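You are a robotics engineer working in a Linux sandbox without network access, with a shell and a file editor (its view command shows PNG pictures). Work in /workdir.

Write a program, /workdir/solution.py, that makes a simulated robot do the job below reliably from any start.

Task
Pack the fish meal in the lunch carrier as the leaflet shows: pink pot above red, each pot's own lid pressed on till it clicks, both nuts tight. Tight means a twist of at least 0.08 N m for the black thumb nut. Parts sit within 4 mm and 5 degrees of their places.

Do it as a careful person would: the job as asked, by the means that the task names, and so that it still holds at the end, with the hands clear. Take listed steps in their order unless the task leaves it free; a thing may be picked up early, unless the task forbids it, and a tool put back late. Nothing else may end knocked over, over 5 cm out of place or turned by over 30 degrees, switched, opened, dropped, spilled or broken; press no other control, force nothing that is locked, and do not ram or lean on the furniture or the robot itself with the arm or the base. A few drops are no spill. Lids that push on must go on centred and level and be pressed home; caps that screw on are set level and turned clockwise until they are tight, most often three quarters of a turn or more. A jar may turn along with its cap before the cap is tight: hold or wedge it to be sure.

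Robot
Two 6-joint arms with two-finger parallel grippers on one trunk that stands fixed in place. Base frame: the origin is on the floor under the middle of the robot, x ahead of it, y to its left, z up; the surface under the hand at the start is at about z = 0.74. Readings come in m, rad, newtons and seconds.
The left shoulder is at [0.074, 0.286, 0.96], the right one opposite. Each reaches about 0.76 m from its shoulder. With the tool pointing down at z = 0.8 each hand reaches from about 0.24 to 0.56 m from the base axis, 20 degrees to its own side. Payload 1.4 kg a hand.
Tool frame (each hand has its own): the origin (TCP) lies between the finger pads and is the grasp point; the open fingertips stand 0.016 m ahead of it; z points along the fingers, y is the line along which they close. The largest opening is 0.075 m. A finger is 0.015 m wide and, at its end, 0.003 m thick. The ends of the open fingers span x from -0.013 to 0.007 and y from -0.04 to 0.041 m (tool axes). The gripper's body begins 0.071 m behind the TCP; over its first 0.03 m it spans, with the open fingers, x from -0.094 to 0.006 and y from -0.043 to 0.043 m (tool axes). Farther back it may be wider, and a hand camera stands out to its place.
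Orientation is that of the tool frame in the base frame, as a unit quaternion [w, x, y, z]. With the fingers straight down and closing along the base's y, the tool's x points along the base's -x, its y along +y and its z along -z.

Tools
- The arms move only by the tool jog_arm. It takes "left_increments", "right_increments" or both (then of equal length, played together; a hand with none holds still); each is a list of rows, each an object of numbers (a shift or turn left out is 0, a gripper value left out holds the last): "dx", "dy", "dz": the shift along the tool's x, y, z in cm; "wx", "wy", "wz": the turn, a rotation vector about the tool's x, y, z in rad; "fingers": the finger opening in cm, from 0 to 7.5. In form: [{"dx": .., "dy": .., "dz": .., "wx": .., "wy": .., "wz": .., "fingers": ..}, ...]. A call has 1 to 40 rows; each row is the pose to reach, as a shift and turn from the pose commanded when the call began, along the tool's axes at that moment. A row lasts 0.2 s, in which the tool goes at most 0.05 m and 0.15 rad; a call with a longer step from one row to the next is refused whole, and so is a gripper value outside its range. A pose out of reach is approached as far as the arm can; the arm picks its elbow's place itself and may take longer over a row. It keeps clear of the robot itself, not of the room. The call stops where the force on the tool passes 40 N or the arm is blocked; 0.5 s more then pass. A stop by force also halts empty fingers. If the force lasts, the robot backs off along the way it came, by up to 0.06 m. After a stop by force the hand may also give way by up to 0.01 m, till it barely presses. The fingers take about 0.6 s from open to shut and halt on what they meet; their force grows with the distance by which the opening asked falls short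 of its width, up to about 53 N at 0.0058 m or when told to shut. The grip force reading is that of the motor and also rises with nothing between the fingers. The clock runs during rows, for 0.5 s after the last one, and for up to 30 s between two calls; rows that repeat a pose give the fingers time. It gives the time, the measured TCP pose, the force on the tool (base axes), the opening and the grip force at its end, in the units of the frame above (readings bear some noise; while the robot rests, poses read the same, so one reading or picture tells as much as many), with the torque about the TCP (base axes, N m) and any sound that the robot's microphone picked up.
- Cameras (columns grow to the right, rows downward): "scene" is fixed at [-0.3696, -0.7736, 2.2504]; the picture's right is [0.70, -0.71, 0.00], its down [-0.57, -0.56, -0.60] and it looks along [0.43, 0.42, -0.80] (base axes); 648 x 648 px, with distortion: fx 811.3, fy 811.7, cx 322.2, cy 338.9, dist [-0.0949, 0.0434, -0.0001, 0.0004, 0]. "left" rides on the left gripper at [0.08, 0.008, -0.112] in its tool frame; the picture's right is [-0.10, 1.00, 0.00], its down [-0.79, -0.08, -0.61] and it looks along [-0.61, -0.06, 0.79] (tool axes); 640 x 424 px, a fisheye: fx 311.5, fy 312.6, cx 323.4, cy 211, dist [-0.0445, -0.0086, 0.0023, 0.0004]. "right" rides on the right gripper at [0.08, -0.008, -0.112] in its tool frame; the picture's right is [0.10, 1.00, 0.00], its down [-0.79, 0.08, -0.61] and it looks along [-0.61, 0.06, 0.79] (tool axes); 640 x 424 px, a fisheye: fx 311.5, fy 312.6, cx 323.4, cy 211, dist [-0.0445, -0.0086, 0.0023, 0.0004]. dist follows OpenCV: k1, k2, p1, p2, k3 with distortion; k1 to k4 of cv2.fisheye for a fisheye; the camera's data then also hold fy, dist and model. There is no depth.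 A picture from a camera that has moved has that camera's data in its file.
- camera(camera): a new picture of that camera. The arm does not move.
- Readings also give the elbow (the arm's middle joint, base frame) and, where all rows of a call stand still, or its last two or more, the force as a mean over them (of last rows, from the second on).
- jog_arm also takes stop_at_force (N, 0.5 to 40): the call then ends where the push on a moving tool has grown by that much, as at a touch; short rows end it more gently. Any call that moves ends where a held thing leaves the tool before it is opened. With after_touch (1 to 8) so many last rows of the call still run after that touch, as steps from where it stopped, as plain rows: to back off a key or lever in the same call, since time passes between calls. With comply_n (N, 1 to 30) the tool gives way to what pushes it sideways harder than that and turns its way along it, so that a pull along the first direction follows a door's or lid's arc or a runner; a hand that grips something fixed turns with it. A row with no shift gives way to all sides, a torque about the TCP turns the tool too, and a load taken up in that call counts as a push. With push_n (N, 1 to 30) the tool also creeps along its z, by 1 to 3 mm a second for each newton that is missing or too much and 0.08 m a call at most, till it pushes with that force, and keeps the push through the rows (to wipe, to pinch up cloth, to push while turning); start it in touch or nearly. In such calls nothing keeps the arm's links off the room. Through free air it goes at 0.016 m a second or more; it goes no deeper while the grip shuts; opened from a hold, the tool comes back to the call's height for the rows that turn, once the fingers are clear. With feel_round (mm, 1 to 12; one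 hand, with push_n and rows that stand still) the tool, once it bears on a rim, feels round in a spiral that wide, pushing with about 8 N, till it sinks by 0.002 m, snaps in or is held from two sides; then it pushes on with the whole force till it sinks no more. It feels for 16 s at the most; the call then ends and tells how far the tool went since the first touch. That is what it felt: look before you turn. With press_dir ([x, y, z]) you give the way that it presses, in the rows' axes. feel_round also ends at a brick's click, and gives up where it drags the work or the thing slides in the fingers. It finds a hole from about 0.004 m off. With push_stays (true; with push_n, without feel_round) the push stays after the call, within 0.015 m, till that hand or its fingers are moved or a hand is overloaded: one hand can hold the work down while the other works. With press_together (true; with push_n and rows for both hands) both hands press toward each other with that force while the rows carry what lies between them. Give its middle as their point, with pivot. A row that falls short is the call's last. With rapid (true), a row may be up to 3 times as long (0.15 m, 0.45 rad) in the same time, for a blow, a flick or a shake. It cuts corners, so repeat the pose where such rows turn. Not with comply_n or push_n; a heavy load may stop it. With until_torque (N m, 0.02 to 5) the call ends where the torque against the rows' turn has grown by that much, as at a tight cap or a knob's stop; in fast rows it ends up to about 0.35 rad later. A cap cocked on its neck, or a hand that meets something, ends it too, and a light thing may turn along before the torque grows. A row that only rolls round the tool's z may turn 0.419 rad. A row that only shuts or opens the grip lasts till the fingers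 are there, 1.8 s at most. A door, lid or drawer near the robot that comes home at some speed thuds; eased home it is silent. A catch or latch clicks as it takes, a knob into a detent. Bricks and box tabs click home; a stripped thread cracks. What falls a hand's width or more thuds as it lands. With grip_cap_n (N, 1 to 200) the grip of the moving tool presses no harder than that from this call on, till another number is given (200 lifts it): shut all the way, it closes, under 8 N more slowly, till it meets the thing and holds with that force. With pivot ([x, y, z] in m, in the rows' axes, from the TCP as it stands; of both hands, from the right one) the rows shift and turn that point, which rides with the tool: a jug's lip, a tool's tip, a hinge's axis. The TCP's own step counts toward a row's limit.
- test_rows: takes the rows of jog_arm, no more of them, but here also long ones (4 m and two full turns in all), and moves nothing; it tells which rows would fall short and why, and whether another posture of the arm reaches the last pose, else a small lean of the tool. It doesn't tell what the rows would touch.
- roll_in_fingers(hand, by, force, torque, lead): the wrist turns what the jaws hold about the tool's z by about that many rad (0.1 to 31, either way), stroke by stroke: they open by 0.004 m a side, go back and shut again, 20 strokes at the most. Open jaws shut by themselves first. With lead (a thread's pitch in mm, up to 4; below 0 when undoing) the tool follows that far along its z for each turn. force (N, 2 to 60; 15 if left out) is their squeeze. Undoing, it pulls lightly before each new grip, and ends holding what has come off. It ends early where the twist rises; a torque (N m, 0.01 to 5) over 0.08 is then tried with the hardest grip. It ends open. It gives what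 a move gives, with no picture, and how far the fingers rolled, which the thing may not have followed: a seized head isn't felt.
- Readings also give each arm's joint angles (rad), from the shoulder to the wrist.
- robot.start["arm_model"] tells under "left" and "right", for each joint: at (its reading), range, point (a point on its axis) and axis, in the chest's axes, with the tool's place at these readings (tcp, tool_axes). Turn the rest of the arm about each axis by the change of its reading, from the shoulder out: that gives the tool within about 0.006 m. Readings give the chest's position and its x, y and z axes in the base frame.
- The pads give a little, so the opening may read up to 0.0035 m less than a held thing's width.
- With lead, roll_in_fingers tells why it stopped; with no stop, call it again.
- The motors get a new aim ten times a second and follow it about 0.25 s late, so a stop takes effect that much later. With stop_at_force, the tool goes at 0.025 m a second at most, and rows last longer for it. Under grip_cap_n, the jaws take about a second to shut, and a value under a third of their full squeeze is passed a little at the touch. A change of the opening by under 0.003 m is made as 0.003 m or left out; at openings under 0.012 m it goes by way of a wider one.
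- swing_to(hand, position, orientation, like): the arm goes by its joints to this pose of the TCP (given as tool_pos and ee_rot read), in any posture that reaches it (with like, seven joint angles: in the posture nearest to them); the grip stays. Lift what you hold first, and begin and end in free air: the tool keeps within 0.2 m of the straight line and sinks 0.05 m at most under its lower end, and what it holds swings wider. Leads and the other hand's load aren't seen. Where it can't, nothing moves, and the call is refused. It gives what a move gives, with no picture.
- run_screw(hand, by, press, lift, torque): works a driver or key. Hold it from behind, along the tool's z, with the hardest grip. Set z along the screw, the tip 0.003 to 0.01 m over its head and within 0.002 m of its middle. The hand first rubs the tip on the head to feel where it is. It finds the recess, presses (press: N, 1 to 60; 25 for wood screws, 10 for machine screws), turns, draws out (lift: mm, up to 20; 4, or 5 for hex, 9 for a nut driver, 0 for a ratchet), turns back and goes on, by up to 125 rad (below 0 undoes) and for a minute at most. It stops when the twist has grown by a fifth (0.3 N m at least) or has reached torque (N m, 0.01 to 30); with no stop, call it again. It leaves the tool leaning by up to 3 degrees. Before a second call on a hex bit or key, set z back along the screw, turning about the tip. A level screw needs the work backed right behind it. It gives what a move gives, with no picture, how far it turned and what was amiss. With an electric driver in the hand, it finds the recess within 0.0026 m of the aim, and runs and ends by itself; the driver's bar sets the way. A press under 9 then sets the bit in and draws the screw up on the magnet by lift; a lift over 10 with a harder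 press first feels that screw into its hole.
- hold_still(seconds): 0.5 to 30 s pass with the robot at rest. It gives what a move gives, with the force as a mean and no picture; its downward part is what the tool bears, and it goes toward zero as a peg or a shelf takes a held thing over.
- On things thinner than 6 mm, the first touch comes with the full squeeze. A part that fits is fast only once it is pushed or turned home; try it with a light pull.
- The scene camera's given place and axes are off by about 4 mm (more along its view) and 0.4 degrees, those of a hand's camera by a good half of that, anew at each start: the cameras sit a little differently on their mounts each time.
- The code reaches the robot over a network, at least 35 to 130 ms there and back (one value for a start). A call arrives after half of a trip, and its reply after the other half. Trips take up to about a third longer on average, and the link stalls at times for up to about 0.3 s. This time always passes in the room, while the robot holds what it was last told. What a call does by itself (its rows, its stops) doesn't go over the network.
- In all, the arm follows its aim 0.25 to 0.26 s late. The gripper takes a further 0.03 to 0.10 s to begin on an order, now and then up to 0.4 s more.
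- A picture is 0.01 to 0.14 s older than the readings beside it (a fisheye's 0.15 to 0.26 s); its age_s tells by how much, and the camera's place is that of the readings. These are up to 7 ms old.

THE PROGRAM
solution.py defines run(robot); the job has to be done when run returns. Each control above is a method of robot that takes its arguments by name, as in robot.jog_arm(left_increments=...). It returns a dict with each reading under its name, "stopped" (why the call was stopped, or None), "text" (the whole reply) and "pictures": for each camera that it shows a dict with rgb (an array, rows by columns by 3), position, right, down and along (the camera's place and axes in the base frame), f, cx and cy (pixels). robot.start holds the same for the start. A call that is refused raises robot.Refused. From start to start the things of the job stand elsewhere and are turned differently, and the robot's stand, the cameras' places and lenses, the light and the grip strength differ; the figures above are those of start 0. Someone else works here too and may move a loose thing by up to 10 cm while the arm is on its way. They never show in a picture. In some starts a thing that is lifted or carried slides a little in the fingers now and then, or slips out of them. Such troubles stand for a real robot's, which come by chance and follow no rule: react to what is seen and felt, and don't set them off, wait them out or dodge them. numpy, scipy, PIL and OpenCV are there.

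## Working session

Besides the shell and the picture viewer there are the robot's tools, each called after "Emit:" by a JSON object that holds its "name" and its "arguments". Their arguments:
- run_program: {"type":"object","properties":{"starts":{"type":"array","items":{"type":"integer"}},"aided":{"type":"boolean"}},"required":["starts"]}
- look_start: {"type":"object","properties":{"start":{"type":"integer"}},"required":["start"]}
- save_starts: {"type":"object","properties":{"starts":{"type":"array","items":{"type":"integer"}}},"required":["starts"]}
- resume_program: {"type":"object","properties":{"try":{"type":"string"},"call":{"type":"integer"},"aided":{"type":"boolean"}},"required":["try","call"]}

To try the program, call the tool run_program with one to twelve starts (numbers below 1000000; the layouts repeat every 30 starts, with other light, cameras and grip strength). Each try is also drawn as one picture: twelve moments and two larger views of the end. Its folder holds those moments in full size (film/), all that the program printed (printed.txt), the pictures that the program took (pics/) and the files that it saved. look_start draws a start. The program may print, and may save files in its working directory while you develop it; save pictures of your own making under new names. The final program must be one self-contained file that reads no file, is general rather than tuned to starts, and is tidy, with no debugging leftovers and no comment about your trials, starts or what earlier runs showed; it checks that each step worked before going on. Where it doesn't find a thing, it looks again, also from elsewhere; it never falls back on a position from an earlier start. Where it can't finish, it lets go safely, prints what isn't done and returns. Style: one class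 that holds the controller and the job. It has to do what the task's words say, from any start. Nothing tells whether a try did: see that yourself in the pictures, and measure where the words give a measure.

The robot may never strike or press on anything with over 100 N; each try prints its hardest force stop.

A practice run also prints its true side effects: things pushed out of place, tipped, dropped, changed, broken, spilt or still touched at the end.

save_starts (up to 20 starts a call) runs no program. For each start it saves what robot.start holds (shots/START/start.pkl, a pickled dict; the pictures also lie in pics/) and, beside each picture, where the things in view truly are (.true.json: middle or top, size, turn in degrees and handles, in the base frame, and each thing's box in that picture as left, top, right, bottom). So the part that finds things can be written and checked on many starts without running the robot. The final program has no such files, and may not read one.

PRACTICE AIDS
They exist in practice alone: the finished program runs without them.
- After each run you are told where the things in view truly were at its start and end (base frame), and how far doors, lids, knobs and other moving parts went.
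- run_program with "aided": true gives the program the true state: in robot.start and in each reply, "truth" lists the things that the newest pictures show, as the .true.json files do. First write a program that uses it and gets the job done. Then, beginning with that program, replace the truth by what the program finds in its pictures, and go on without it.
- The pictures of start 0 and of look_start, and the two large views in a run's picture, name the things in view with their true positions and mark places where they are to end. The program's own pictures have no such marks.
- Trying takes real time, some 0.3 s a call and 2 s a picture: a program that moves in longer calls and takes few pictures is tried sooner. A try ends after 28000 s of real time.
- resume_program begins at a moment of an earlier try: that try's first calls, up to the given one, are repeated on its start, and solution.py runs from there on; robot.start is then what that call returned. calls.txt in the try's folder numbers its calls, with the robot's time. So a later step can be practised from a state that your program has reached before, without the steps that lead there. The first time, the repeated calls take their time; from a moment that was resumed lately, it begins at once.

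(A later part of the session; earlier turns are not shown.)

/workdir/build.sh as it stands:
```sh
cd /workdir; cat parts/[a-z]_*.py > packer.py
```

```bash
cd /workdir; sh build.sh; rm -rf tmp/parts_024; cp -r parts tmp/parts_024; ls tmp/stop 2>/dev/null; df -h /workdir | tail -1; free -m | head -2
```

```text
/dev/vda        252G  7.1G   75G   9% /
               total        used        free      shared  buff/cache   available
Mem:            3984         390        3199          13         662        3593
```

Emit:
{"name": "run_program", "arguments": {"starts": [46,47,30,33,34,36,37,38,41,43], "aided": true}}

```text
start 46: the program ran to its end; ended at 2007 s after 1735 calls; force stops 0; side effects: none; picture: runs/024_start46/film.png
truly, at the start (base frame, m): carrier frame middle [0.416, 0.04, 0.833], turned 146.0 degrees; rice tier middle [0.455, 0.415, 0.769], turned -46.0 degrees; cup tier middle [0.453, 0.273, 0.769], turned -46.0 degrees; cup tier middle [0.295, 0.417, 0.769], turned -46.0 degrees; red dip pot middle [0.507, -0.303, 0.76], turned -90.0 degrees; yellow dip pot middle [0.658, -0.248, 0.756], turned -29.0 degrees; pink dip pot middle [0.462, -0.369, 0.76], turned -90.0 degrees; green dip pot middle [0.493, -0.221, 0.76], turned -19.0 degrees; round carrier cover middle [0.293, 0.275, 0.754], turned -91.0 degrees; carrier handle middle [0.277, -0.23, 0.765], turned -90.0 degrees; red dip lid middle [0.34, -0.281, 0.749], turned -76.0 degrees; yellow dip lid middle [0.375, -0.385, 0.749], turned 154.0 degrees; pink dip lid middle [0.412, -0.17, 0.749], turned -90.0 degrees; green dip lid middle [0.412, -0.303, 0.749], turned -90.0 degrees; black thumb nut middle [0.302, -0.393, 0.751], turned 138.0 degrees; black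 thumb nut middle [0.254, -0.393, 0.751], turned -178.0 degrees
truly, at the end (base frame, m): carrier frame middle [0.341, -0.006, 0.833], turned 129.0 degrees; rice tier middle [0.342, -0.006, 0.773], turned -51.0 degrees; cup tier middle [0.341, -0.005, 0.865], turned -51.0 degrees; cup tier middle [0.341, -0.005, 0.819], turned -51.0 degrees; round carrier cover middle [0.342, -0.005, 0.896], turned -112.0 degrees; carrier handle middle [0.342, -0.006, 0.928], turned -50.0 degrees; black thumb nut middle [0.387, -0.062, 0.919], turned -155.0 degrees; black thumb nut middle [0.295, 0.049, 0.919], turned 15.0 degrees; left lunch tray middle [0.374, 0.345, 0.745], turned -91.0 degrees; right lunch tray middle [0.392, -0.27, 0.745], turned -90.0 degrees; lunch carrier leaflet middle [0.664, 0.092, 0.873], turned -92.0 degrees
[1735 2007s] The lunch carrier is packed.
[1735 2007s] real 3738 cpu 184 mem 307

start 47: the program ran to its end; ended at 2091 s after 1805 calls; force stops 0; side effects: none; picture: runs/024_start47/film.png
truly, at the start (base frame, m): carrier frame middle [0.522, 0.062, 0.833], turned -130.0 degrees; rice tier middle [0.572, 0.429, 0.769], turned -47.0 degrees; cup tier middle [0.566, 0.287, 0.769], turned -47.0 degrees; cup tier middle [0.412, 0.436, 0.769], turned -47.0 degrees; red dip pot middle [0.596, -0.245, 0.76], turned -90.0 degrees; yellow dip pot middle [0.595, -0.112, 0.76], turned -90.0 degrees; pink dip pot middle [0.607, -0.312, 0.76], turned -24.0 degrees; green dip pot middle [0.551, -0.179, 0.76], turned -90.0 degrees; round carrier cover middle [0.406, 0.294, 0.754], turned -92.0 degrees; carrier handle middle [0.393, -0.17, 0.765], turned -97.0 degrees; red dip lid middle [0.456, -0.18, 0.749], turned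 -90.0 degrees; yellow dip lid middle [0.457, -0.313, 0.749], turned -90.0 degrees; pink dip lid middle [0.5, -0.113, 0.749], turned -90.0 degrees; green dip lid middle [0.501, -0.246, 0.749], turned -90.0 degrees; black thumb nut middle [0.634, -0.189, 0.751], turned 68.0 degrees; black thumb nut middle [0.327, -0.172, 0.751], turned -119.0 degrees
truly, at the end (base frame, m): carrier frame middle [0.336, 0.023, 0.833], turned -48.0 degrees; rice tier middle [0.337, 0.023, 0.773], turned -48.0 degrees; cup tier middle [0.337, 0.024, 0.865], turned -48.0 degrees; cup tier middle [0.337, 0.024, 0.819], turned -48.0 degrees; round carrier cover middle [0.336, 0.024, 0.896], turned -141.0 degrees; carrier handle middle [0.337, 0.024, 0.928], turned -48.0 degrees; black thumb nut middle [0.384, -0.031, 0.919], turned 161.0 degrees; black thumb nut middle [0.288, 0.077, 0.919], turned -32.0 degrees; left lunch tray middle [0.489, 0.362, 0.745], turned -92.0 degrees; right lunch tray middle [0.481, -0.213, 0.745], turned -89.0 degrees
[725 696s] Trying again: the green pot is not where it was
[1805 2091s] The lunch carrier is packed.
[1805 2091s] real 3767 cpu 187 mem 302

start 30: the program ran to its end; ended at 1937 s after 1604 calls; force stops 0; side effects: none; picture: runs/024_start30/film.png
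truly, at the start (base frame, m): carrier frame middle [0.461, 0.009, 0.833], turned -172.0 degrees; rice tier middle [0.511, 0.416, 0.769], turned -47.0 degrees; cup tier middle [0.507, 0.274, 0.769], turned -47.0 degrees; cup tier middle [0.351, 0.421, 0.769], turned -47.0 degrees; red dip pot middle [0.55, -0.298, 0.76], turned -89.0 degrees; yellow dip pot middle [0.547, -0.165, 0.76], turned -89.0 degrees; pink dip pot middle [0.494, -0.377, 0.76], turned -122.0 degrees; green dip pot middle [0.504, -0.233, 0.76], turned -89.0 degrees; round carrier cover middle [0.347, 0.279, 0.754], turned -92.0 degrees; carrier handle middle [0.319, -0.231, 0.765], turned -89.0 degrees; red dip lid middle [0.409, -0.235, 0.749], turned -89.0 degrees; yellow dip lid middle [0.412, -0.368, 0.749], turned -89.0 degrees; pink dip lid middle [0.452, -0.167, 0.749], turned -89.0 degrees; green dip lid middle [0.455, -0.3, 0.749], turned -89.0 degrees; black thumb nut middle [0.335, -0.375, 0.751], turned 131.0 degrees; black thumb nut middle [0.368, -0.295, 0.751], turned -72.0 degrees
truly, at the end (base frame, m): carrier frame middle [0.338, 0.017, 0.833], turned 128.0 degrees; rice tier middle [0.339, 0.017, 0.773], turned -51.0 degrees; cup tier middle [0.339, 0.017, 0.865], turned -51.0 degrees; cup tier middle [0.339, 0.017, 0.819], turned -52.0 degrees; round carrier cover middle [0.339, 0.017, 0.896], turned -134.0 degrees; carrier handle middle [0.339, 0.018, 0.928], turned -52.0 degrees; black thumb nut middle [0.383, -0.04, 0.919], turned -179.0 degrees; black thumb nut middle [0.294, 0.073, 0.919], turned 43.0 degrees; left lunch tray middle [0.429, 0.347, 0.745], turned -92.0 degrees; right lunch tray middle [0.435, -0.268, 0.745], turned -89.0 degrees
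[1604 1937s] The lunch carrier is packed.
[1604 1937s] real 3606 cpu 171 mem 302

start 33: the program ran to its end; ended at 2190 s after 1868 calls; force stops 0; side effects: none; picture: runs/024_start33/film.png
truly, at the start (base frame, m): carrier frame middle [0.575, 0.02, 0.833], turned -96.0 degrees; rice tier middle [0.557, 0.372, 0.769], turned -42.0 degrees; cup tier middle [0.564, 0.23, 0.769], turned -42.0 degrees; cup tier middle [0.397, 0.364, 0.769], turned -42.0 degrees; red dip pot middle [0.6, -0.37, 0.76], turned -88.0 degrees; yellow dip pot middle [0.596, -0.237, 0.76], turned -88.0 degrees; pink dip pot middle [0.591, -0.445, 0.76], turned -114.0 degrees; green dip pot middle [0.553, -0.305, 0.76], turned -88.0 degrees; round carrier cover middle [0.405, 0.222, 0.754], turned -87.0 degrees; carrier handle middle [0.368, -0.304, 0.765], turned -88.0 degrees; red dip lid middle [0.423, -0.296, 0.749], turned 2.0 degrees; yellow dip lid middle [0.462, -0.441, 0.749], turned -88.0 degrees; pink dip lid middle [0.501, -0.24, 0.749], turned -88.0 degrees; green dip lid middle [0.505, -0.373, 0.749], turned -88.0 degrees; black thumb nut middle [0.404, -0.443, 0.751], turned -88.0 degrees; black thumb nut middle [0.352, -0.444, 0.751], turned -88.0 degrees
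truly, at the end (base frame, m): carrier frame middle [0.354, 0.001, 0.833], turned -50.0 degrees; rice tier middle [0.355, 0.002, 0.773], turned -49.0 degrees; cup tier middle [0.355, 0.002, 0.865], turned -49.0 degrees; cup tier middle [0.355, 0.001, 0.819], turned -50.0 degrees; round carrier cover middle [0.355, 0.002, 0.896], turned -126.0 degrees; carrier handle middle [0.354, 0.003, 0.928], turned -49.0 degrees; black thumb nut middle [0.401, -0.053, 0.919], turned -84.0 degrees; black thumb nut middle [0.308, 0.056, 0.919], turned 9.0 degrees; left lunch tray middle [0.481, 0.297, 0.745], turned -87.0 degrees; right lunch tray middle [0.484, -0.34, 0.745], turned -88.0 degrees
[307 324s] Trying again: stopped in row 9 (right hand): the held thing left the tool; the commanded pose is now the measured one
[346 384s] Trying again: stopped in row 11 (right hand): the held thing left the tool; the commanded pose is now the measured one
[457 505s] Trying again: stopped in row 10 (right hand): the held thing left the tool; the commanded pose is now the measured one
[1868 2190s] The lunch carrier is packed.
[1868 2190s] real 3910 cpu 192 mem 301

start 34: the program ran to its end; ended at 2048 s after 1791 calls; force stops 0; side effects: none; picture: runs/024_start34/film.png
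truly, at the start (base frame, m): carrier frame middle [0.537, 0.021, 0.833], turned 60.0 degrees; rice tier middle [0.561, 0.398, 0.769], turned -41.0 degrees; cup tier middle [0.571, 0.256, 0.769], turned -41.0 degrees; cup tier middle [0.402, 0.387, 0.769], turned -41.0 degrees; red dip pot middle [0.601, -0.362, 0.76], turned -90.0 degrees; yellow dip pot middle [0.612, -0.219, 0.76], turned -41.0 degrees; pink dip pot middle [0.624, -0.435, 0.76], turned 146.0 degrees; green dip pot middle [0.556, -0.295, 0.76], turned -90.0 degrees; round carrier cover middle [0.412, 0.245, 0.754], turned -86.0 degrees; carrier handle middle [0.371, -0.288, 0.765], turned -90.0 degrees; red dip lid middle [0.461, -0.295, 0.749], turned -90.0 degrees; yellow dip lid middle [0.461, -0.428, 0.749], turned -90.0 degrees; pink dip lid middle [0.507, -0.228, 0.749], turned -90.0 degrees; green dip lid middle [0.506, -0.361, 0.749], turned -90.0 degrees; black thumb nut middle [0.403, -0.428, 0.751], turned -90.0 degrees; black thumb nut middle [0.338, -0.403, 0.751], turned 76.0 degrees
truly, at the end (base frame, m): carrier frame middle [0.34, -0.009, 0.833], turned 125.0 degrees; rice tier middle [0.341, -0.009, 0.773], turned -55.0 degrees; cup tier middle [0.341, -0.009, 0.865], turned -55.0 degrees; cup tier middle [0.341, -0.009, 0.819], turned -55.0 degrees; round carrier cover middle [0.341, -0.009, 0.896], turned -131.0 degrees; carrier handle middle [0.341, -0.009, 0.928], turned -55.0 degrees; black thumb nut middle [0.382, -0.068, 0.919], turned -99.0 degrees; black thumb nut middle [0.299, 0.05, 0.919], turned 161.0 degrees; left lunch tray middle [0.486, 0.322, 0.745], turned -86.0 degrees; right lunch tray middle [0.486, -0.328, 0.745], turned -90.0 degrees
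[1791 2048s] The lunch carrier is packed.
[1791 2048s] real 3793 cpu 188 mem 302

start 36: the program ran to its end; ended at 2206 s after 1904 calls; force stops 0; side effects: none; picture: runs/024_start36/film.png
truly, at the start (base frame, m): carrier frame middle [0.569, -0.033, 0.833], turned 28.0 degrees; rice tier middle [0.613, 0.353, 0.769], turned -43.0 degrees; cup tier middle [0.617, 0.211, 0.769], turned -43.0 degrees; cup tier middle [0.453, 0.348, 0.769], turned -43.0 degrees; red dip pot middle [0.684, -0.375, 0.76], turned 104.0 degrees; yellow dip pot middle [0.657, -0.22, 0.76], turned -90.0 degrees; pink dip pot middle [0.406, -0.432, 0.76], turned -23.0 degrees; green dip pot middle [0.677, -0.29, 0.76], turned 169.0 degrees; round carrier cover middle [0.457, 0.206, 0.754], turned -88.0 degrees; carrier handle middle [0.427, -0.28, 0.765], turned -90.0 degrees; red dip lid middle [0.517, -0.286, 0.749], turned -90.0 degrees; yellow dip lid middle [0.519, -0.434, 0.749], turned 56.0 degrees; pink dip lid middle [0.562, -0.22, 0.749], turned -90.0 degrees; green dip lid middle [0.562, -0.353, 0.749], turned -90.0 degrees; black thumb nut middle [0.387, -0.28, 0.752], turned -130.0 degrees; black thumb nut middle [0.501, -0.345, 0.751], turned -119.0 degrees
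truly, at the end (base frame, m): carrier frame middle [0.351, 0.003, 0.833], turned 133.0 degrees; rice tier middle [0.352, 0.003, 0.773], turned -47.0 degrees; cup tier middle [0.352, 0.003, 0.865], turned -47.0 degrees; cup tier middle [0.352, 0.003, 0.819], turned -47.0 degrees; round carrier cover middle [0.353, 0.004, 0.896], turned -115.0 degrees; carrier handle middle [0.351, 0.004, 0.928], turned -47.0 degrees; black thumb nut middle [0.302, 0.055, 0.919], turned -9.0 degrees; black thumb nut middle [0.4, -0.05, 0.919], turned -139.0 degrees; left lunch tray middle [0.535, 0.279, 0.745], turned -88.0 degrees; right lunch tray middle [0.542, -0.32, 0.745], turned -90.0 degrees
[1904 2206s] The lunch carrier is packed.
[1904 2206s] real 4152 cpu 214 mem 300

start 37: the program ran to its end; ended at 2242 s after 2078 calls; force stops 0; side effects: none; picture: runs/024_start37/film.png
truly, at the start (base frame, m): carrier frame middle [0.516, -0.067, 0.833], turned -90.0 degrees; rice tier middle [0.556, 0.371, 0.769], turned -48.0 degrees; cup tier middle [0.549, 0.229, 0.769], turned -48.0 degrees; cup tier middle [0.396, 0.378, 0.769], turned -48.0 degrees; red dip pot middle [0.612, -0.321, 0.76], turned 168.0 degrees; yellow dip pot middle [0.733, -0.313, 0.756], turned -139.0 degrees; pink dip pot middle [0.542, -0.431, 0.76], turned -93.0 degrees; green dip pot middle [0.548, -0.299, 0.76], turned -93.0 degrees; round carrier cover middle [0.389, 0.237, 0.754], turned -93.0 degrees; carrier handle middle [0.364, -0.283, 0.765], turned -93.0 degrees; red dip lid middle [0.453, -0.294, 0.749], turned -93.0 degrees; yellow dip lid middle [0.447, -0.427, 0.749], turned -93.0 degrees; pink dip lid middle [0.501, -0.23, 0.749], turned -93.0 degrees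; green dip lid middle [0.495, -0.363, 0.749], turned -93.0 degrees; black thumb nut middle [0.385, -0.451, 0.751], turned -55.0 degrees; black thumb nut middle [0.603, -0.402, 0.751], turned 32.0 degrees
truly, at the end (base frame, m): carrier frame middle [0.351, 0.0, 0.833], turned -51.0 degrees; rice tier middle [0.351, -0.001, 0.773], turned -51.0 degrees; cup tier middle [0.351, 0.0, 0.865], turned -51.0 degrees; cup tier middle [0.352, 0.0, 0.819], turned -51.0 degrees; round carrier cover middle [0.352, 0.0, 0.896], turned -133.0 degrees; carrier handle middle [0.351, 0.002, 0.928], turned -51.0 degrees; black thumb nut middle [0.306, 0.056, 0.919], turned 149.0 degrees; black thumb nut middle [0.396, -0.056, 0.919], turned 129.0 degrees; left lunch tray middle [0.473, 0.304, 0.745], turned -93.0 degrees; right lunch tray middle [0.477, -0.329, 0.745], turned -93.0 degrees
[284 305s] Trying again: the fingers don't get down round the yellow pot
[1767 1764s] Trying again: the black nut does not go in
[2078 2242s] The lunch carrier is packed.
[2078 2242s] real 4235 cpu 225 mem 300

start 38: the program ran to its end; ended at 2036 s after 1707 calls; force stops 0; side effects: none; picture: runs/024_start38/film.png
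truly, at the start (base frame, m): carrier frame middle [0.554, -0.038, 0.833], turned -115.0 degrees; rice tier middle [0.564, 0.346, 0.769], turned -45.0 degrees; cup tier middle [0.564, 0.204, 0.769], turned -45.0 degrees; cup tier middle [0.404, 0.347, 0.769], turned -45.0 degrees; red dip pot middle [0.607, -0.353, 0.76], turned -90.0 degrees; yellow dip pot middle [0.607, -0.22, 0.76], turned -90.0 degrees; pink dip pot middle [0.628, -0.426, 0.76], turned -4.0 degrees; green dip pot middle [0.562, -0.286, 0.76], turned -90.0 degrees; round carrier cover middle [0.404, 0.205, 0.754], turned -90.0 degrees; carrier handle middle [0.377, -0.28, 0.765], turned -90.0 degrees; red dip lid middle [0.467, -0.286, 0.749], turned -90.0 degrees; yellow dip lid middle [0.467, -0.419, 0.749], turned -90.0 degrees; pink dip lid middle [0.512, -0.22, 0.749], turned -90.0 degrees; green dip lid middle [0.512, -0.353, 0.749], turned -90.0 degrees; black thumb nut middle [0.407, -0.435, 0.751], turned 40.0 degrees; black thumb nut middle [0.333, -0.373, 0.752], turned 118.0 degrees
truly, at the end (base frame, m): carrier frame middle [0.349, -0.002, 0.833], turned -50.0 degrees; rice tier middle [0.35, -0.003, 0.773], turned -50.0 degrees; cup tier middle [0.349, -0.002, 0.865], turned -49.0 degrees; cup tier middle [0.349, -0.002, 0.819], turned -50.0 degrees; round carrier cover middle [0.349, -0.001, 0.896], turned -119.0 degrees; carrier handle middle [0.349, -0.001, 0.928], turned -50.0 degrees; black thumb nut middle [0.395, -0.057, 0.919], turned 112.0 degrees; black thumb nut middle [0.302, 0.053, 0.919], turned -55.0 degrees; left lunch tray middle [0.484, 0.276, 0.745], turned -90.0 degrees; right lunch tray middle [0.492, -0.32, 0.745], turned -90.0 degrees
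[495 507s] Trying again: the yellow lid is not where it was
[1707 2036s] The lunch carrier is packed.
[1707 2036s] real 3742 cpu 196 mem 303

start 41: the program ran to its end; ended at 2136 s after 1718 calls; force stops 0; side effects: none; picture: runs/024_start41/film.png
truly, at the start (base frame, m): carrier frame middle [0.518, -0.113, 0.833], turned -81.0 degrees; rice tier middle [0.508, 0.237, 0.769], turned -48.0 degrees; cup tier middle [0.501, 0.096, 0.769], turned -48.0 degrees; cup tier middle [0.348, 0.245, 0.769], turned -48.0 degrees; red dip pot middle [0.541, -0.415, 0.76], turned -89.0 degrees; yellow dip pot middle [0.663, -0.422, 0.756], turned 103.0 degrees; pink dip pot middle [0.497, -0.482, 0.76], turned -89.0 degrees; green dip pot middle [0.494, -0.349, 0.76], turned -89.0 degrees; round carrier cover middle [0.341, 0.104, 0.754], turned -93.0 degrees; carrier handle middle [0.309, -0.347, 0.765], turned -89.0 degrees; red dip lid middle [0.399, -0.352, 0.749], turned -89.0 degrees; yellow dip lid middle [0.37, -0.47, 0.749], turned 102.0 degrees; pink dip lid middle [0.443, -0.284, 0.749], turned -89.0 degrees; green dip lid middle [0.446, -0.417, 0.749], turned -89.0 degrees; black thumb nut middle [0.274, -0.482, 0.751], turned -165.0 degrees; black thumb nut middle [0.552, -0.464, 0.751], turned 90.0 degrees
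truly, at the end (base frame, m): carrier frame middle [0.33, -0.058, 0.833], turned -55.0 degrees; rice tier middle [0.33, -0.058, 0.773], turned -55.0 degrees; cup tier middle [0.331, -0.057, 0.865], turned -55.0 degrees; cup tier middle [0.331, -0.057, 0.819], turned -55.0 degrees; round carrier cover middle [0.33, -0.056, 0.896], turned -109.0 degrees; carrier handle middle [0.331, -0.057, 0.928], turned -55.0 degrees; black thumb nut middle [0.288, 0.001, 0.919], turned -9.0 degrees; black thumb nut middle [0.371, -0.117, 0.919], turned 84.0 degrees; right lunch tray middle [0.425, -0.384, 0.745], turned -89.0 degrees; left lunch tray middle [0.425, 0.171, 0.745], turned -93.0 degrees
[1038 1053s] Trying again: the handle is not where it was
[1718 2136s] The lunch carrier is packed.
[1718 2136s] real 3797 cpu 179 mem 301

start 43: the program ran to its end; ended at 2385 s after 2033 calls; force stops 0; side effects: none; picture: runs/024_start43/film.png
truly, at the start (base frame, m): carrier frame middle [0.455, 0.046, 0.833], turned 84.0 degrees; rice tier middle [0.464, 0.453, 0.769], turned -45.0 degrees; cup tier middle [0.464, 0.311, 0.769], turned -45.0 degrees; cup tier middle [0.304, 0.453, 0.769], turned -45.0 degrees; red dip pot middle [0.507, -0.253, 0.76], turned -90.0 degrees; yellow dip pot middle [0.598, -0.191, 0.756], turned -3.0 degrees; pink dip pot middle [0.465, -0.336, 0.76], turned -61.0 degrees; green dip pot middle [0.462, -0.186, 0.76], turned -90.0 degrees; round carrier cover middle [0.304, 0.311, 0.754], turned -90.0 degrees; carrier handle middle [0.277, -0.18, 0.765], turned -90.0 degrees; red dip lid middle [0.337, -0.234, 0.749], turned -80.0 degrees; yellow dip lid middle [0.367, -0.319, 0.749], turned -90.0 degrees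; pink dip lid middle [0.412, -0.12, 0.749], turned -90.0 degrees; green dip lid middle [0.412, -0.253, 0.749], turned -90.0 degrees; black thumb nut middle [0.309, -0.32, 0.751], turned -90.0 degrees; black thumb nut middle [0.243, -0.351, 0.752], turned 133.0 degrees
truly, at the end (base frame, m): carrier frame middle [0.34, 0.016, 0.833], turned 119.0 degrees; rice tier middle [0.341, 0.015, 0.773], turned -61.0 degrees; cup tier middle [0.341, 0.016, 0.865], turned -61.0 degrees; cup tier middle [0.341, 0.016, 0.819], turned -61.0 degrees; round carrier cover middle [0.34, 0.016, 0.896], turned 177.0 degrees; carrier handle middle [0.341, 0.016, 0.928], turned -61.0 degrees; black thumb nut middle [0.305, 0.079, 0.919], turned 27.0 degrees; black thumb nut middle [0.375, -0.047, 0.919], turned -73.0 degrees; left lunch tray middle [0.384, 0.382, 0.745], turned -90.0 degrees; right lunch tray middle [0.392, -0.22, 0.745], turned -90.0 degrees; lunch carrier leaflet middle [0.67, 0.08, 0.873], turned -90.0 degrees
[276 318s] Trying again: the cup tier does not sit in its place
[2033 2385s] The lunch carrier is packed.
[2033 2385s] real 4414 cpu 232 mem 300
```

```bash
cd /workdir; cat t48.py; cat t53.py; cat t54.py; cat t37.py; ls runs/024_start46 | head -20
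```

```text
"""per tightening: forward J6 lag, back lag, x drift"""
import sys,glob
from dv import *
from devrun import records
for run in sorted(glob.glob('runs/%s_*'%sys.argv[1])):
    run=run[5:]; R=list(records(run)); S=[r for r in R if r['kind']=='step']; C=[r for r in R if r['kind']=='call']
    for s,e in zip(S,S[1:]):
        if 'tighten' not in s['name']: continue
        cs=[r for r in C if s['n']<r['n']<=e['n']+1]; strokes=[]; cur=None; hand=None
        for r,nx in zip(cs,cs[1:]):
            if r['control']=='swing_to' and strokes: break
            if r['control']!='jog_arm': continue
            (key,k),=[(x,v) for x,v in r['args'].items() if x.endswith('increments')]; h=key.split('_')[0]
            q,_,aim,trim,load,width=r['arms'][h]; sent=nx['arms'][h][1]; lag=(q-sent)[5]*10*SIDE[h]
            d=inverse(forward(h,sent)[0])@forward(h,q)[0]
            if 'fingers' in k[1]:
                if k[1]['fingers']==0: cur=dict(f=[],b=None,w=width,open=False,d=d[:3,3],F=r['reply'][h+'_grasp_force']); strokes.append(cur); hand=h
                elif cur: cur['open']=True
            elif cur and k[0]>1:
                if not cur['open']: cur['f'].append(lag)
                elif cur['b'] is None: cur['b']=lag; cur['db']=d[:3,3]
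        if len(strokes)<8: continue
        f0=np.median([x for t in strokes[2:8] for x in t['f']]); b0=np.mean([t['b'] for t in strokes[:5]]); b1=np.mean([t['b'] for t in strokes[-7:-1] if t['b'] is not None])
        n=len(strokes); fl=np.array([x for t in strokes[n//3:2*n//3] for x in t['f']])
        dd=np.mean([t['db'] for t in strokes[-5:-1] if t['b'] is not None],0)-np.mean([t['db'] for t in strokes[:4]],0)
        print(run[4:],hand[0],n,'F%.0f f0 %.2f mid %.2f sd %.3f b %.2f>%.2f'%(np.mean([t['F'] for t in strokes]),f0,np.median(fl),fl.std(),b0,b1),'drift',dd*1e3,'last',' '.join('/'.join('%.0f'%(100*(x-f0)) for x in t['f']) for t in strokes[-6:]))
"""per tightening: release measure and back-referenced measure"""
import sys,glob
from dv import *
from devrun import records
for run in sorted(glob.glob('runs/%s_*'%sys.argv[1])):
    run=run[5:]; R=list(records(run)); S=[r for r in R if r['kind']=='step']; C=[r for r in R if r['kind']=='call']
    for s,e in zip(S,S[1:]):
        if 'tighten' not in s['name']: continue
        cs=[r for r in C if s['n']<r['n']<=e['n']+1]; strokes=[]; cur=None; hand=None; dry=[]
        for r,nx in zip(cs,cs[1:]):
            if r['control']=='swing_to' and strokes: break
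            if r['control']!='jog_arm': continue
            (key,k),=[(x,v) for x,v in r['args'].items() if x.endswith('increments')]; h=key.split('_')[0]
            q,_,aim,trim,load,width=r['arms'][h]; sent=nx['arms'][h][1]; lag=(q-sent)[5]*10*SIDE[h]
            hd=np.arctan2(-aim[0,1],aim[1,1]); tw=forward(h,q)[1]; dz=-(tw@(sent-q))[5]
            J=tw; tau=JOINT_STIFFNESS*(sent-q); W=np.linalg.solve(J.T,tau); p=apply(forward(h,q)[0],PAD); tz=-(W[3:]-np.cross(p,W[:3]))[2]
            if 'fingers' in k[1]:
                if k[1]['fingers']==0: cur=dict(f=[],t=[],b=None,open=None,hd=[hd]); strokes.append(cur); hand=h
                elif cur and cur['open'] is None: cur['open']=lag; cur['to']=tz
            elif cur and k[0]>1:
                if cur['open'] is None: cur['f'].append(lag); cur['hd'].append(hd); cur['t'].append(tz)
                elif cur['b'] is None: cur['b']=lag
        strokes=[t for t in strokes if t['f'] and t['open'] is not None]
        if len(strokes)<8: continue
        rel=np.array([t['f'][-1]-t['open'] for t in strokes]); rz=np.array([t['t'][-1]-t['to'] for t in strokes]); turns=np.cumsum([abs(wrap(t['hd'][0]-t['hd'][-1]))/2/np.pi for t in strokes])
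        free=turns<5.3; i=np.flatnonzero(turns>5.6)[:9]
        print(run[4:],hand[0],'J6 free %.2f sd %.2f max %.2f | tz %.2f sd %.2f |'%(rel[free].mean(),rel[free].std(),rel[free].max(),rz[free].mean(),rz[free].std()),' '.join('%.1f:%.0f,%.0f'%(turns[j],100*rel[j],100*rz[j]) for j in i))
"""true nut yaw relative to frame through each tightening"""
import sys,glob
from dv import *
from devrun import records
for run in sorted(glob.glob('runs/%s_*'%sys.argv[1])):
    run=run[5:]; R=list(records(run)); S=[r for r in R if r['kind']=='step']; L=[r for r in R if r['kind']=='shot']
    for s,e in zip(S,S[1:]):
        if 'tighten' not in s['name']: continue
        nut=pickle.loads(s['state'])['stack'][-1]; seq=[]; fy=[]
        f0=None; side=None
        for r in L:
            if r['n']<s['n']-2: continue
            T=r['shot'][5]; f=[t for t in T if t['name']=='carrier frame']; n=[t for t in T if 'nut' in t['name'] and t['centre'][2]>.9]
            if not(f and n): continue
            f=f[0]; ax=np.array([np.cos(f['yaw']*DEG),np.sin(f['yaw']*DEG),0])
            if side is None: side=np.sign((nut.pose[:3,3]-f['centre'])@ax)
            n=[t for t in n if np.linalg.norm(np.array(t['centre'])-f['centre']-side*.072*ax-(0,0,.087))<.012]
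            if not n: continue
            v=(n[0]['yaw']-f['yaw'],n[0]['centre'][2],r['n']<=e['n'],f['yaw'])
            if not seq or seq[-1][0]!=v[0]: seq.append(v)
        y0=seq[0][0]; print(run[4:],'frame %.0f>%.0f'%(seq[0][3],[v for v in seq if v[2]][-1][3]),' '.join('%s%.0f'%('' if v[2] else '*',wrap((y0-v[0])*DEG)/DEG) for v in [v for v in seq if v[2]][-12:]+[v for v in seq if not v[2]][:2]))
import sys
from dv import *
from devrun import records
run,a,b=sys.argv[1],int(sys.argv[2]),int(sys.argv[3]); hand=sys.argv[4]
line=''
R=[r for r in records(run) if r['kind']=='call' and a<=r['n']<=b+1]
for r,nx in zip(R,R[1:]):
    if r['control']=='jog_arm':
        k=[v for x,v in r['args'].items() if x.endswith('increments')][0]
        q,_,aim,trim,load,width=r['arms'][hand]; sent=nx['arms'][hand][1]
        d=inverse(forward(hand,sent)[0])@forward(hand,q)[0]
        if 'fingers' in k[1]:
            if k[1]['fingers']==0: print(line); line=f"{r['n']} w{width*1e3:.1f} f{r['reply'][hand+'_grasp_force']:.0f} [{d[0,3]*1e3:.1f} {d[1,3]*1e3:.1f} {d[2,3]*1e3:.1f}]"
            else: line+=' open'
        elif k[0]>1:
            line+=f" | {(q-sent)[5]*10*SIDE[hand]:.2f} T{r['reply'][hand+'_ft_torque'][2]:.2f} [{d[0,3]*1e3:.1f} {d[1,3]*1e3:.1f}]"
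        if r['extra']: line+=str(r['extra'])[:60]
print(line)
calls.txt
film
film.png
live.txt
log.pkl
packer_used.py
pics
printed.txt
solution.py
```

View /workdir/runs/024_start33/film.png

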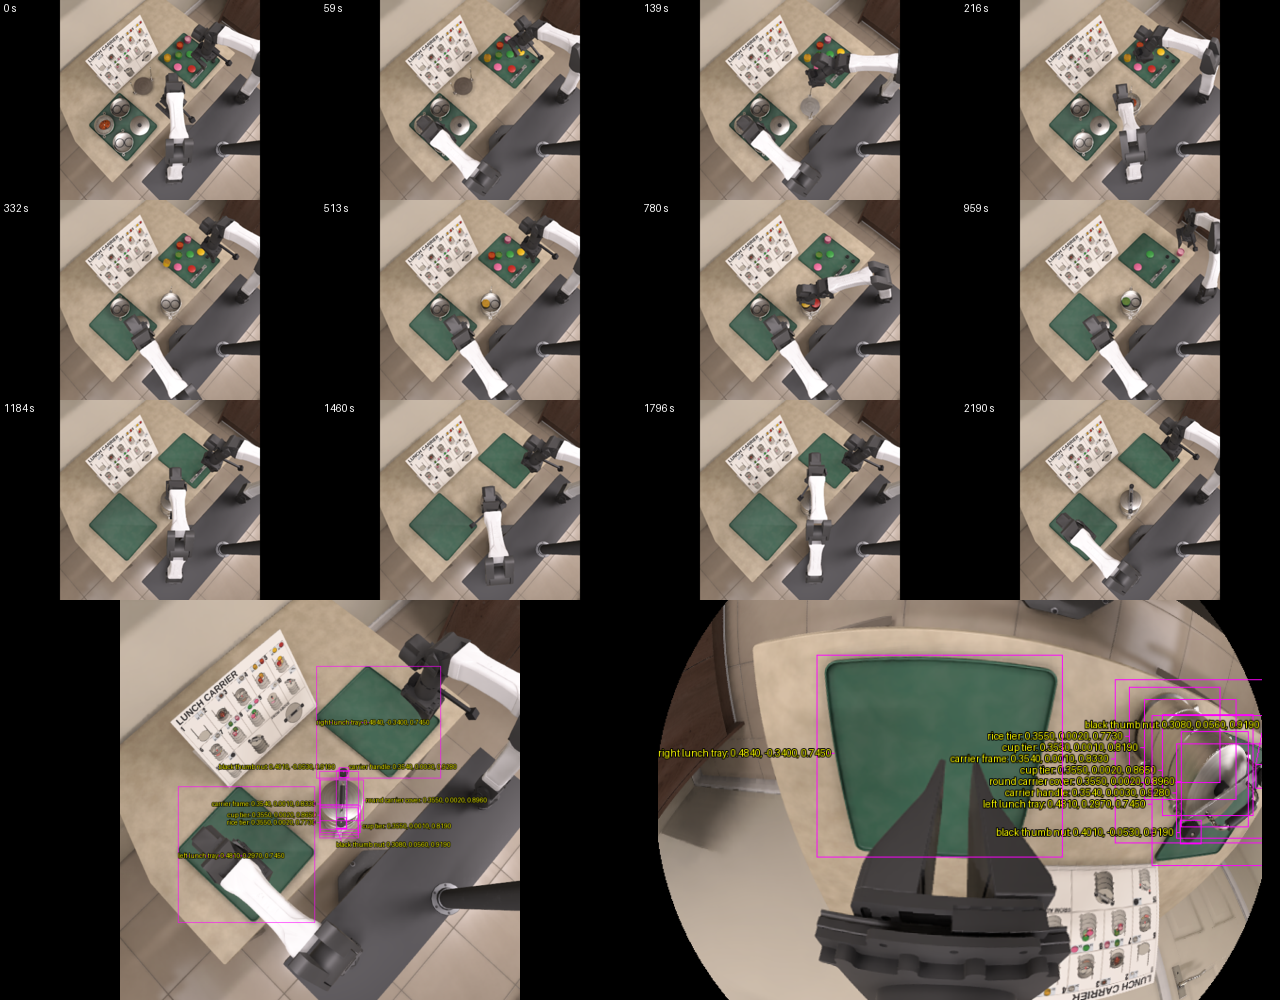

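```bash
cd /workdir; python3 t48.py 024 | cut -c1-260; python3 t54.py 024
```

```text
start30 l 36 F16 f0 0.02 mid 0.04 sd 0.014 b -0.07>-0.04 drift [-0.5 -0.4 -0.2] last 4 -1 8 7  
start30 l 29 F15 f0 0.08 mid 0.10 sd 0.036 b -0.07>-0.06 drift [-0.5 -0.4 -0.2] last 3 -6 2 -4  
start33 l 25 F18 f0 0.09 mid 0.05 sd 0.018 b 0.00>-0.03 drift [-0.3  0.  -0.5] last -6 -2 -5 -3  
start33 l 37 F17 f0 0.06 mid 0.05 sd 0.017 b -0.04>-0.04 drift [ 0.4 -0.7 -0.2] last -3 -2 -5   
start34 l 25 F15 f0 0.06 mid 0.05 sd 0.024 b -0.05>-0.02 drift [ 0.8 -0.2 -0.4] last -5 -9 -5 5  
start34 l 37 F16 f0 0.06 mid 0.05 sd 0.028 b -0.03>-0.03 drift [ 1.  -0.3  0.4] last 2 -4 2   
start36 l 24 F17 f0 0.01 mid 0.01 sd 0.029 b -0.10>-0.08 drift [-0.  -0.1  0. ] last 5 6 1 -2 3 
start36 l 37 F18 f0 0.04 mid 0.01 sd 0.024 b -0.05>-0.06 drift [ 0.8 -0.2  0.4] last 1 0 1   
start37 l 25 F16 f0 0.04 mid 0.04 sd 0.024 b -0.06>-0.06 drift [-0.4  0.2  0.1] last -8 -3 1 -1  
start37 l 36 F16 f0 0.05 mid 0.03 sd 0.033 b -0.04>-0.06 drift [-0.2 -0.4  0.6] last -2 -0 -1 0  
start38 l 24 F17 f0 0.04 mid 0.04 sd 0.014 b -0.06>-0.04 drift [ 0.8 -0.9  0.3] last 6 3 2 -0 1 
start38 l 37 F18 f0 0.05 mid 0.06 sd 0.025 b -0.03>-0.04 drift [ 0.1 -0.7  0.5] last -2 1 -2   
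start41 l 30 F15 f0 0.03 mid 0.02 sd 0.019 b -0.05>-0.06 drift [ 0.4 -0.5  0.3] last -2 3 1   
start41 l 36 F15 f0 0.01 mid 0.00 sd 0.020 b -0.05>-0.06 drift [0.6 0.3 0.5] last 5 8 17 -2  
start43 l 30 F15 f0 0.08 mid 0.05 sd 0.036 b -0.03>-0.04 drift [-0.6 -0.3  0.8] last 3 3 -1   
start43 r 25 F17 f0 -0.00 mid 0.03 sd 0.033 b -0.06>-0.07 drift [ 0.3 -0.3 -0.7] last -1 -0 1 3  
start46 l 30 F16 f0 0.06 mid 0.06 sd 0.034 b -0.03>-0.02 drift [-0.2 -0.7 -0.8] last 0 -4 -0   
start46 l 37 F15 f0 0.02 mid 0.06 sd 0.030 b -0.01>-0.01 drift [ 0.1 -0.3  0.2] last 2 6 5   
start47 l 25 F16 f0 0.11 mid 0.08 sd 0.045 b -0.05>-0.06 drift [-0.3 -0.2 -0.1] last -2 -1 1 -2  
start47 l 37 F14 f0 0.08 mid 0.09 sd 0.025 b -0.03>-0.02 drift [-0.6 -0.2 -0.3] last 1 4 2   
start30 frame 133>135 6 -173 7 -172 8 -171 9 -171 9 -171 -111 -51 *2 *1
start30 frame 130>129 0 -135 89 -47 173 37 -100 125 -10 -145 -70
start33 frame -46>-48 0 -90 -178 93 8 -78 -167 103 -76 12 *14 *15
start33 frame -52>-48 174 -8 171 -8 172 -8 173 -7 -171 -111 -48 -8
start34 frame 135>129 0 -88 -174 98 7 -82 -172 98 -83 -1 *0 *-1
start34 frame 126>127 176 -4 176 -3 177 -3 177 -3 177 -123 -62 -4
start36 frame 132>131 0 -93 177 87 -3 -93 178 86 -94 *-10
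start36 frame 131>134 175 -4 176 -3 177 -3 177 -3 178 -122 -62 -2
start37 frame -47>-48 0 -94 172 81 -8 -100 170 80 -100 -10 *0 *1
start37 frame -54>-49 4 -175 5 -175 5 -175 5 -175 6 -175 -115 -53
start38 frame -46>-46 0 -89 -175 98 11 -79 -169 101 -80 *-15 *-16
start38 frame -46>-43 178 0 179 -1 179 -1 179 0 -179 -119 -60 0
start41 frame -48>-52 0 -136 89 -49 176 38 -97 126 -10 -147 -72 -1 *-2 *-1
start41 frame -55>-52 0 -178 2 -177 2 -178 3 -177 3 -171 -114 -54
start43 frame 131>130 0 -138 86 -51 174 39 -97 128 -6 -143 -67 7 *15 *14
start43 frame 126>125 0 -93 174 77 -15 -106 164 74 -106 -17
start46 frame 139>136 0 -137 86 -49 176 40 -95 130 -5 -140 -65 9 *14 *13
start46 frame 133>134 160 -23 153 -28 151 -30 150 -30 158 -144 -85 -26
start47 frame -47>-48 0 -92 178 87 -3 -92 176 86 -94 -4 *14 *15
start47 frame -51>-48 179 0 -180 0 -180 2 -177 4 -175 -114 -63 -3
```

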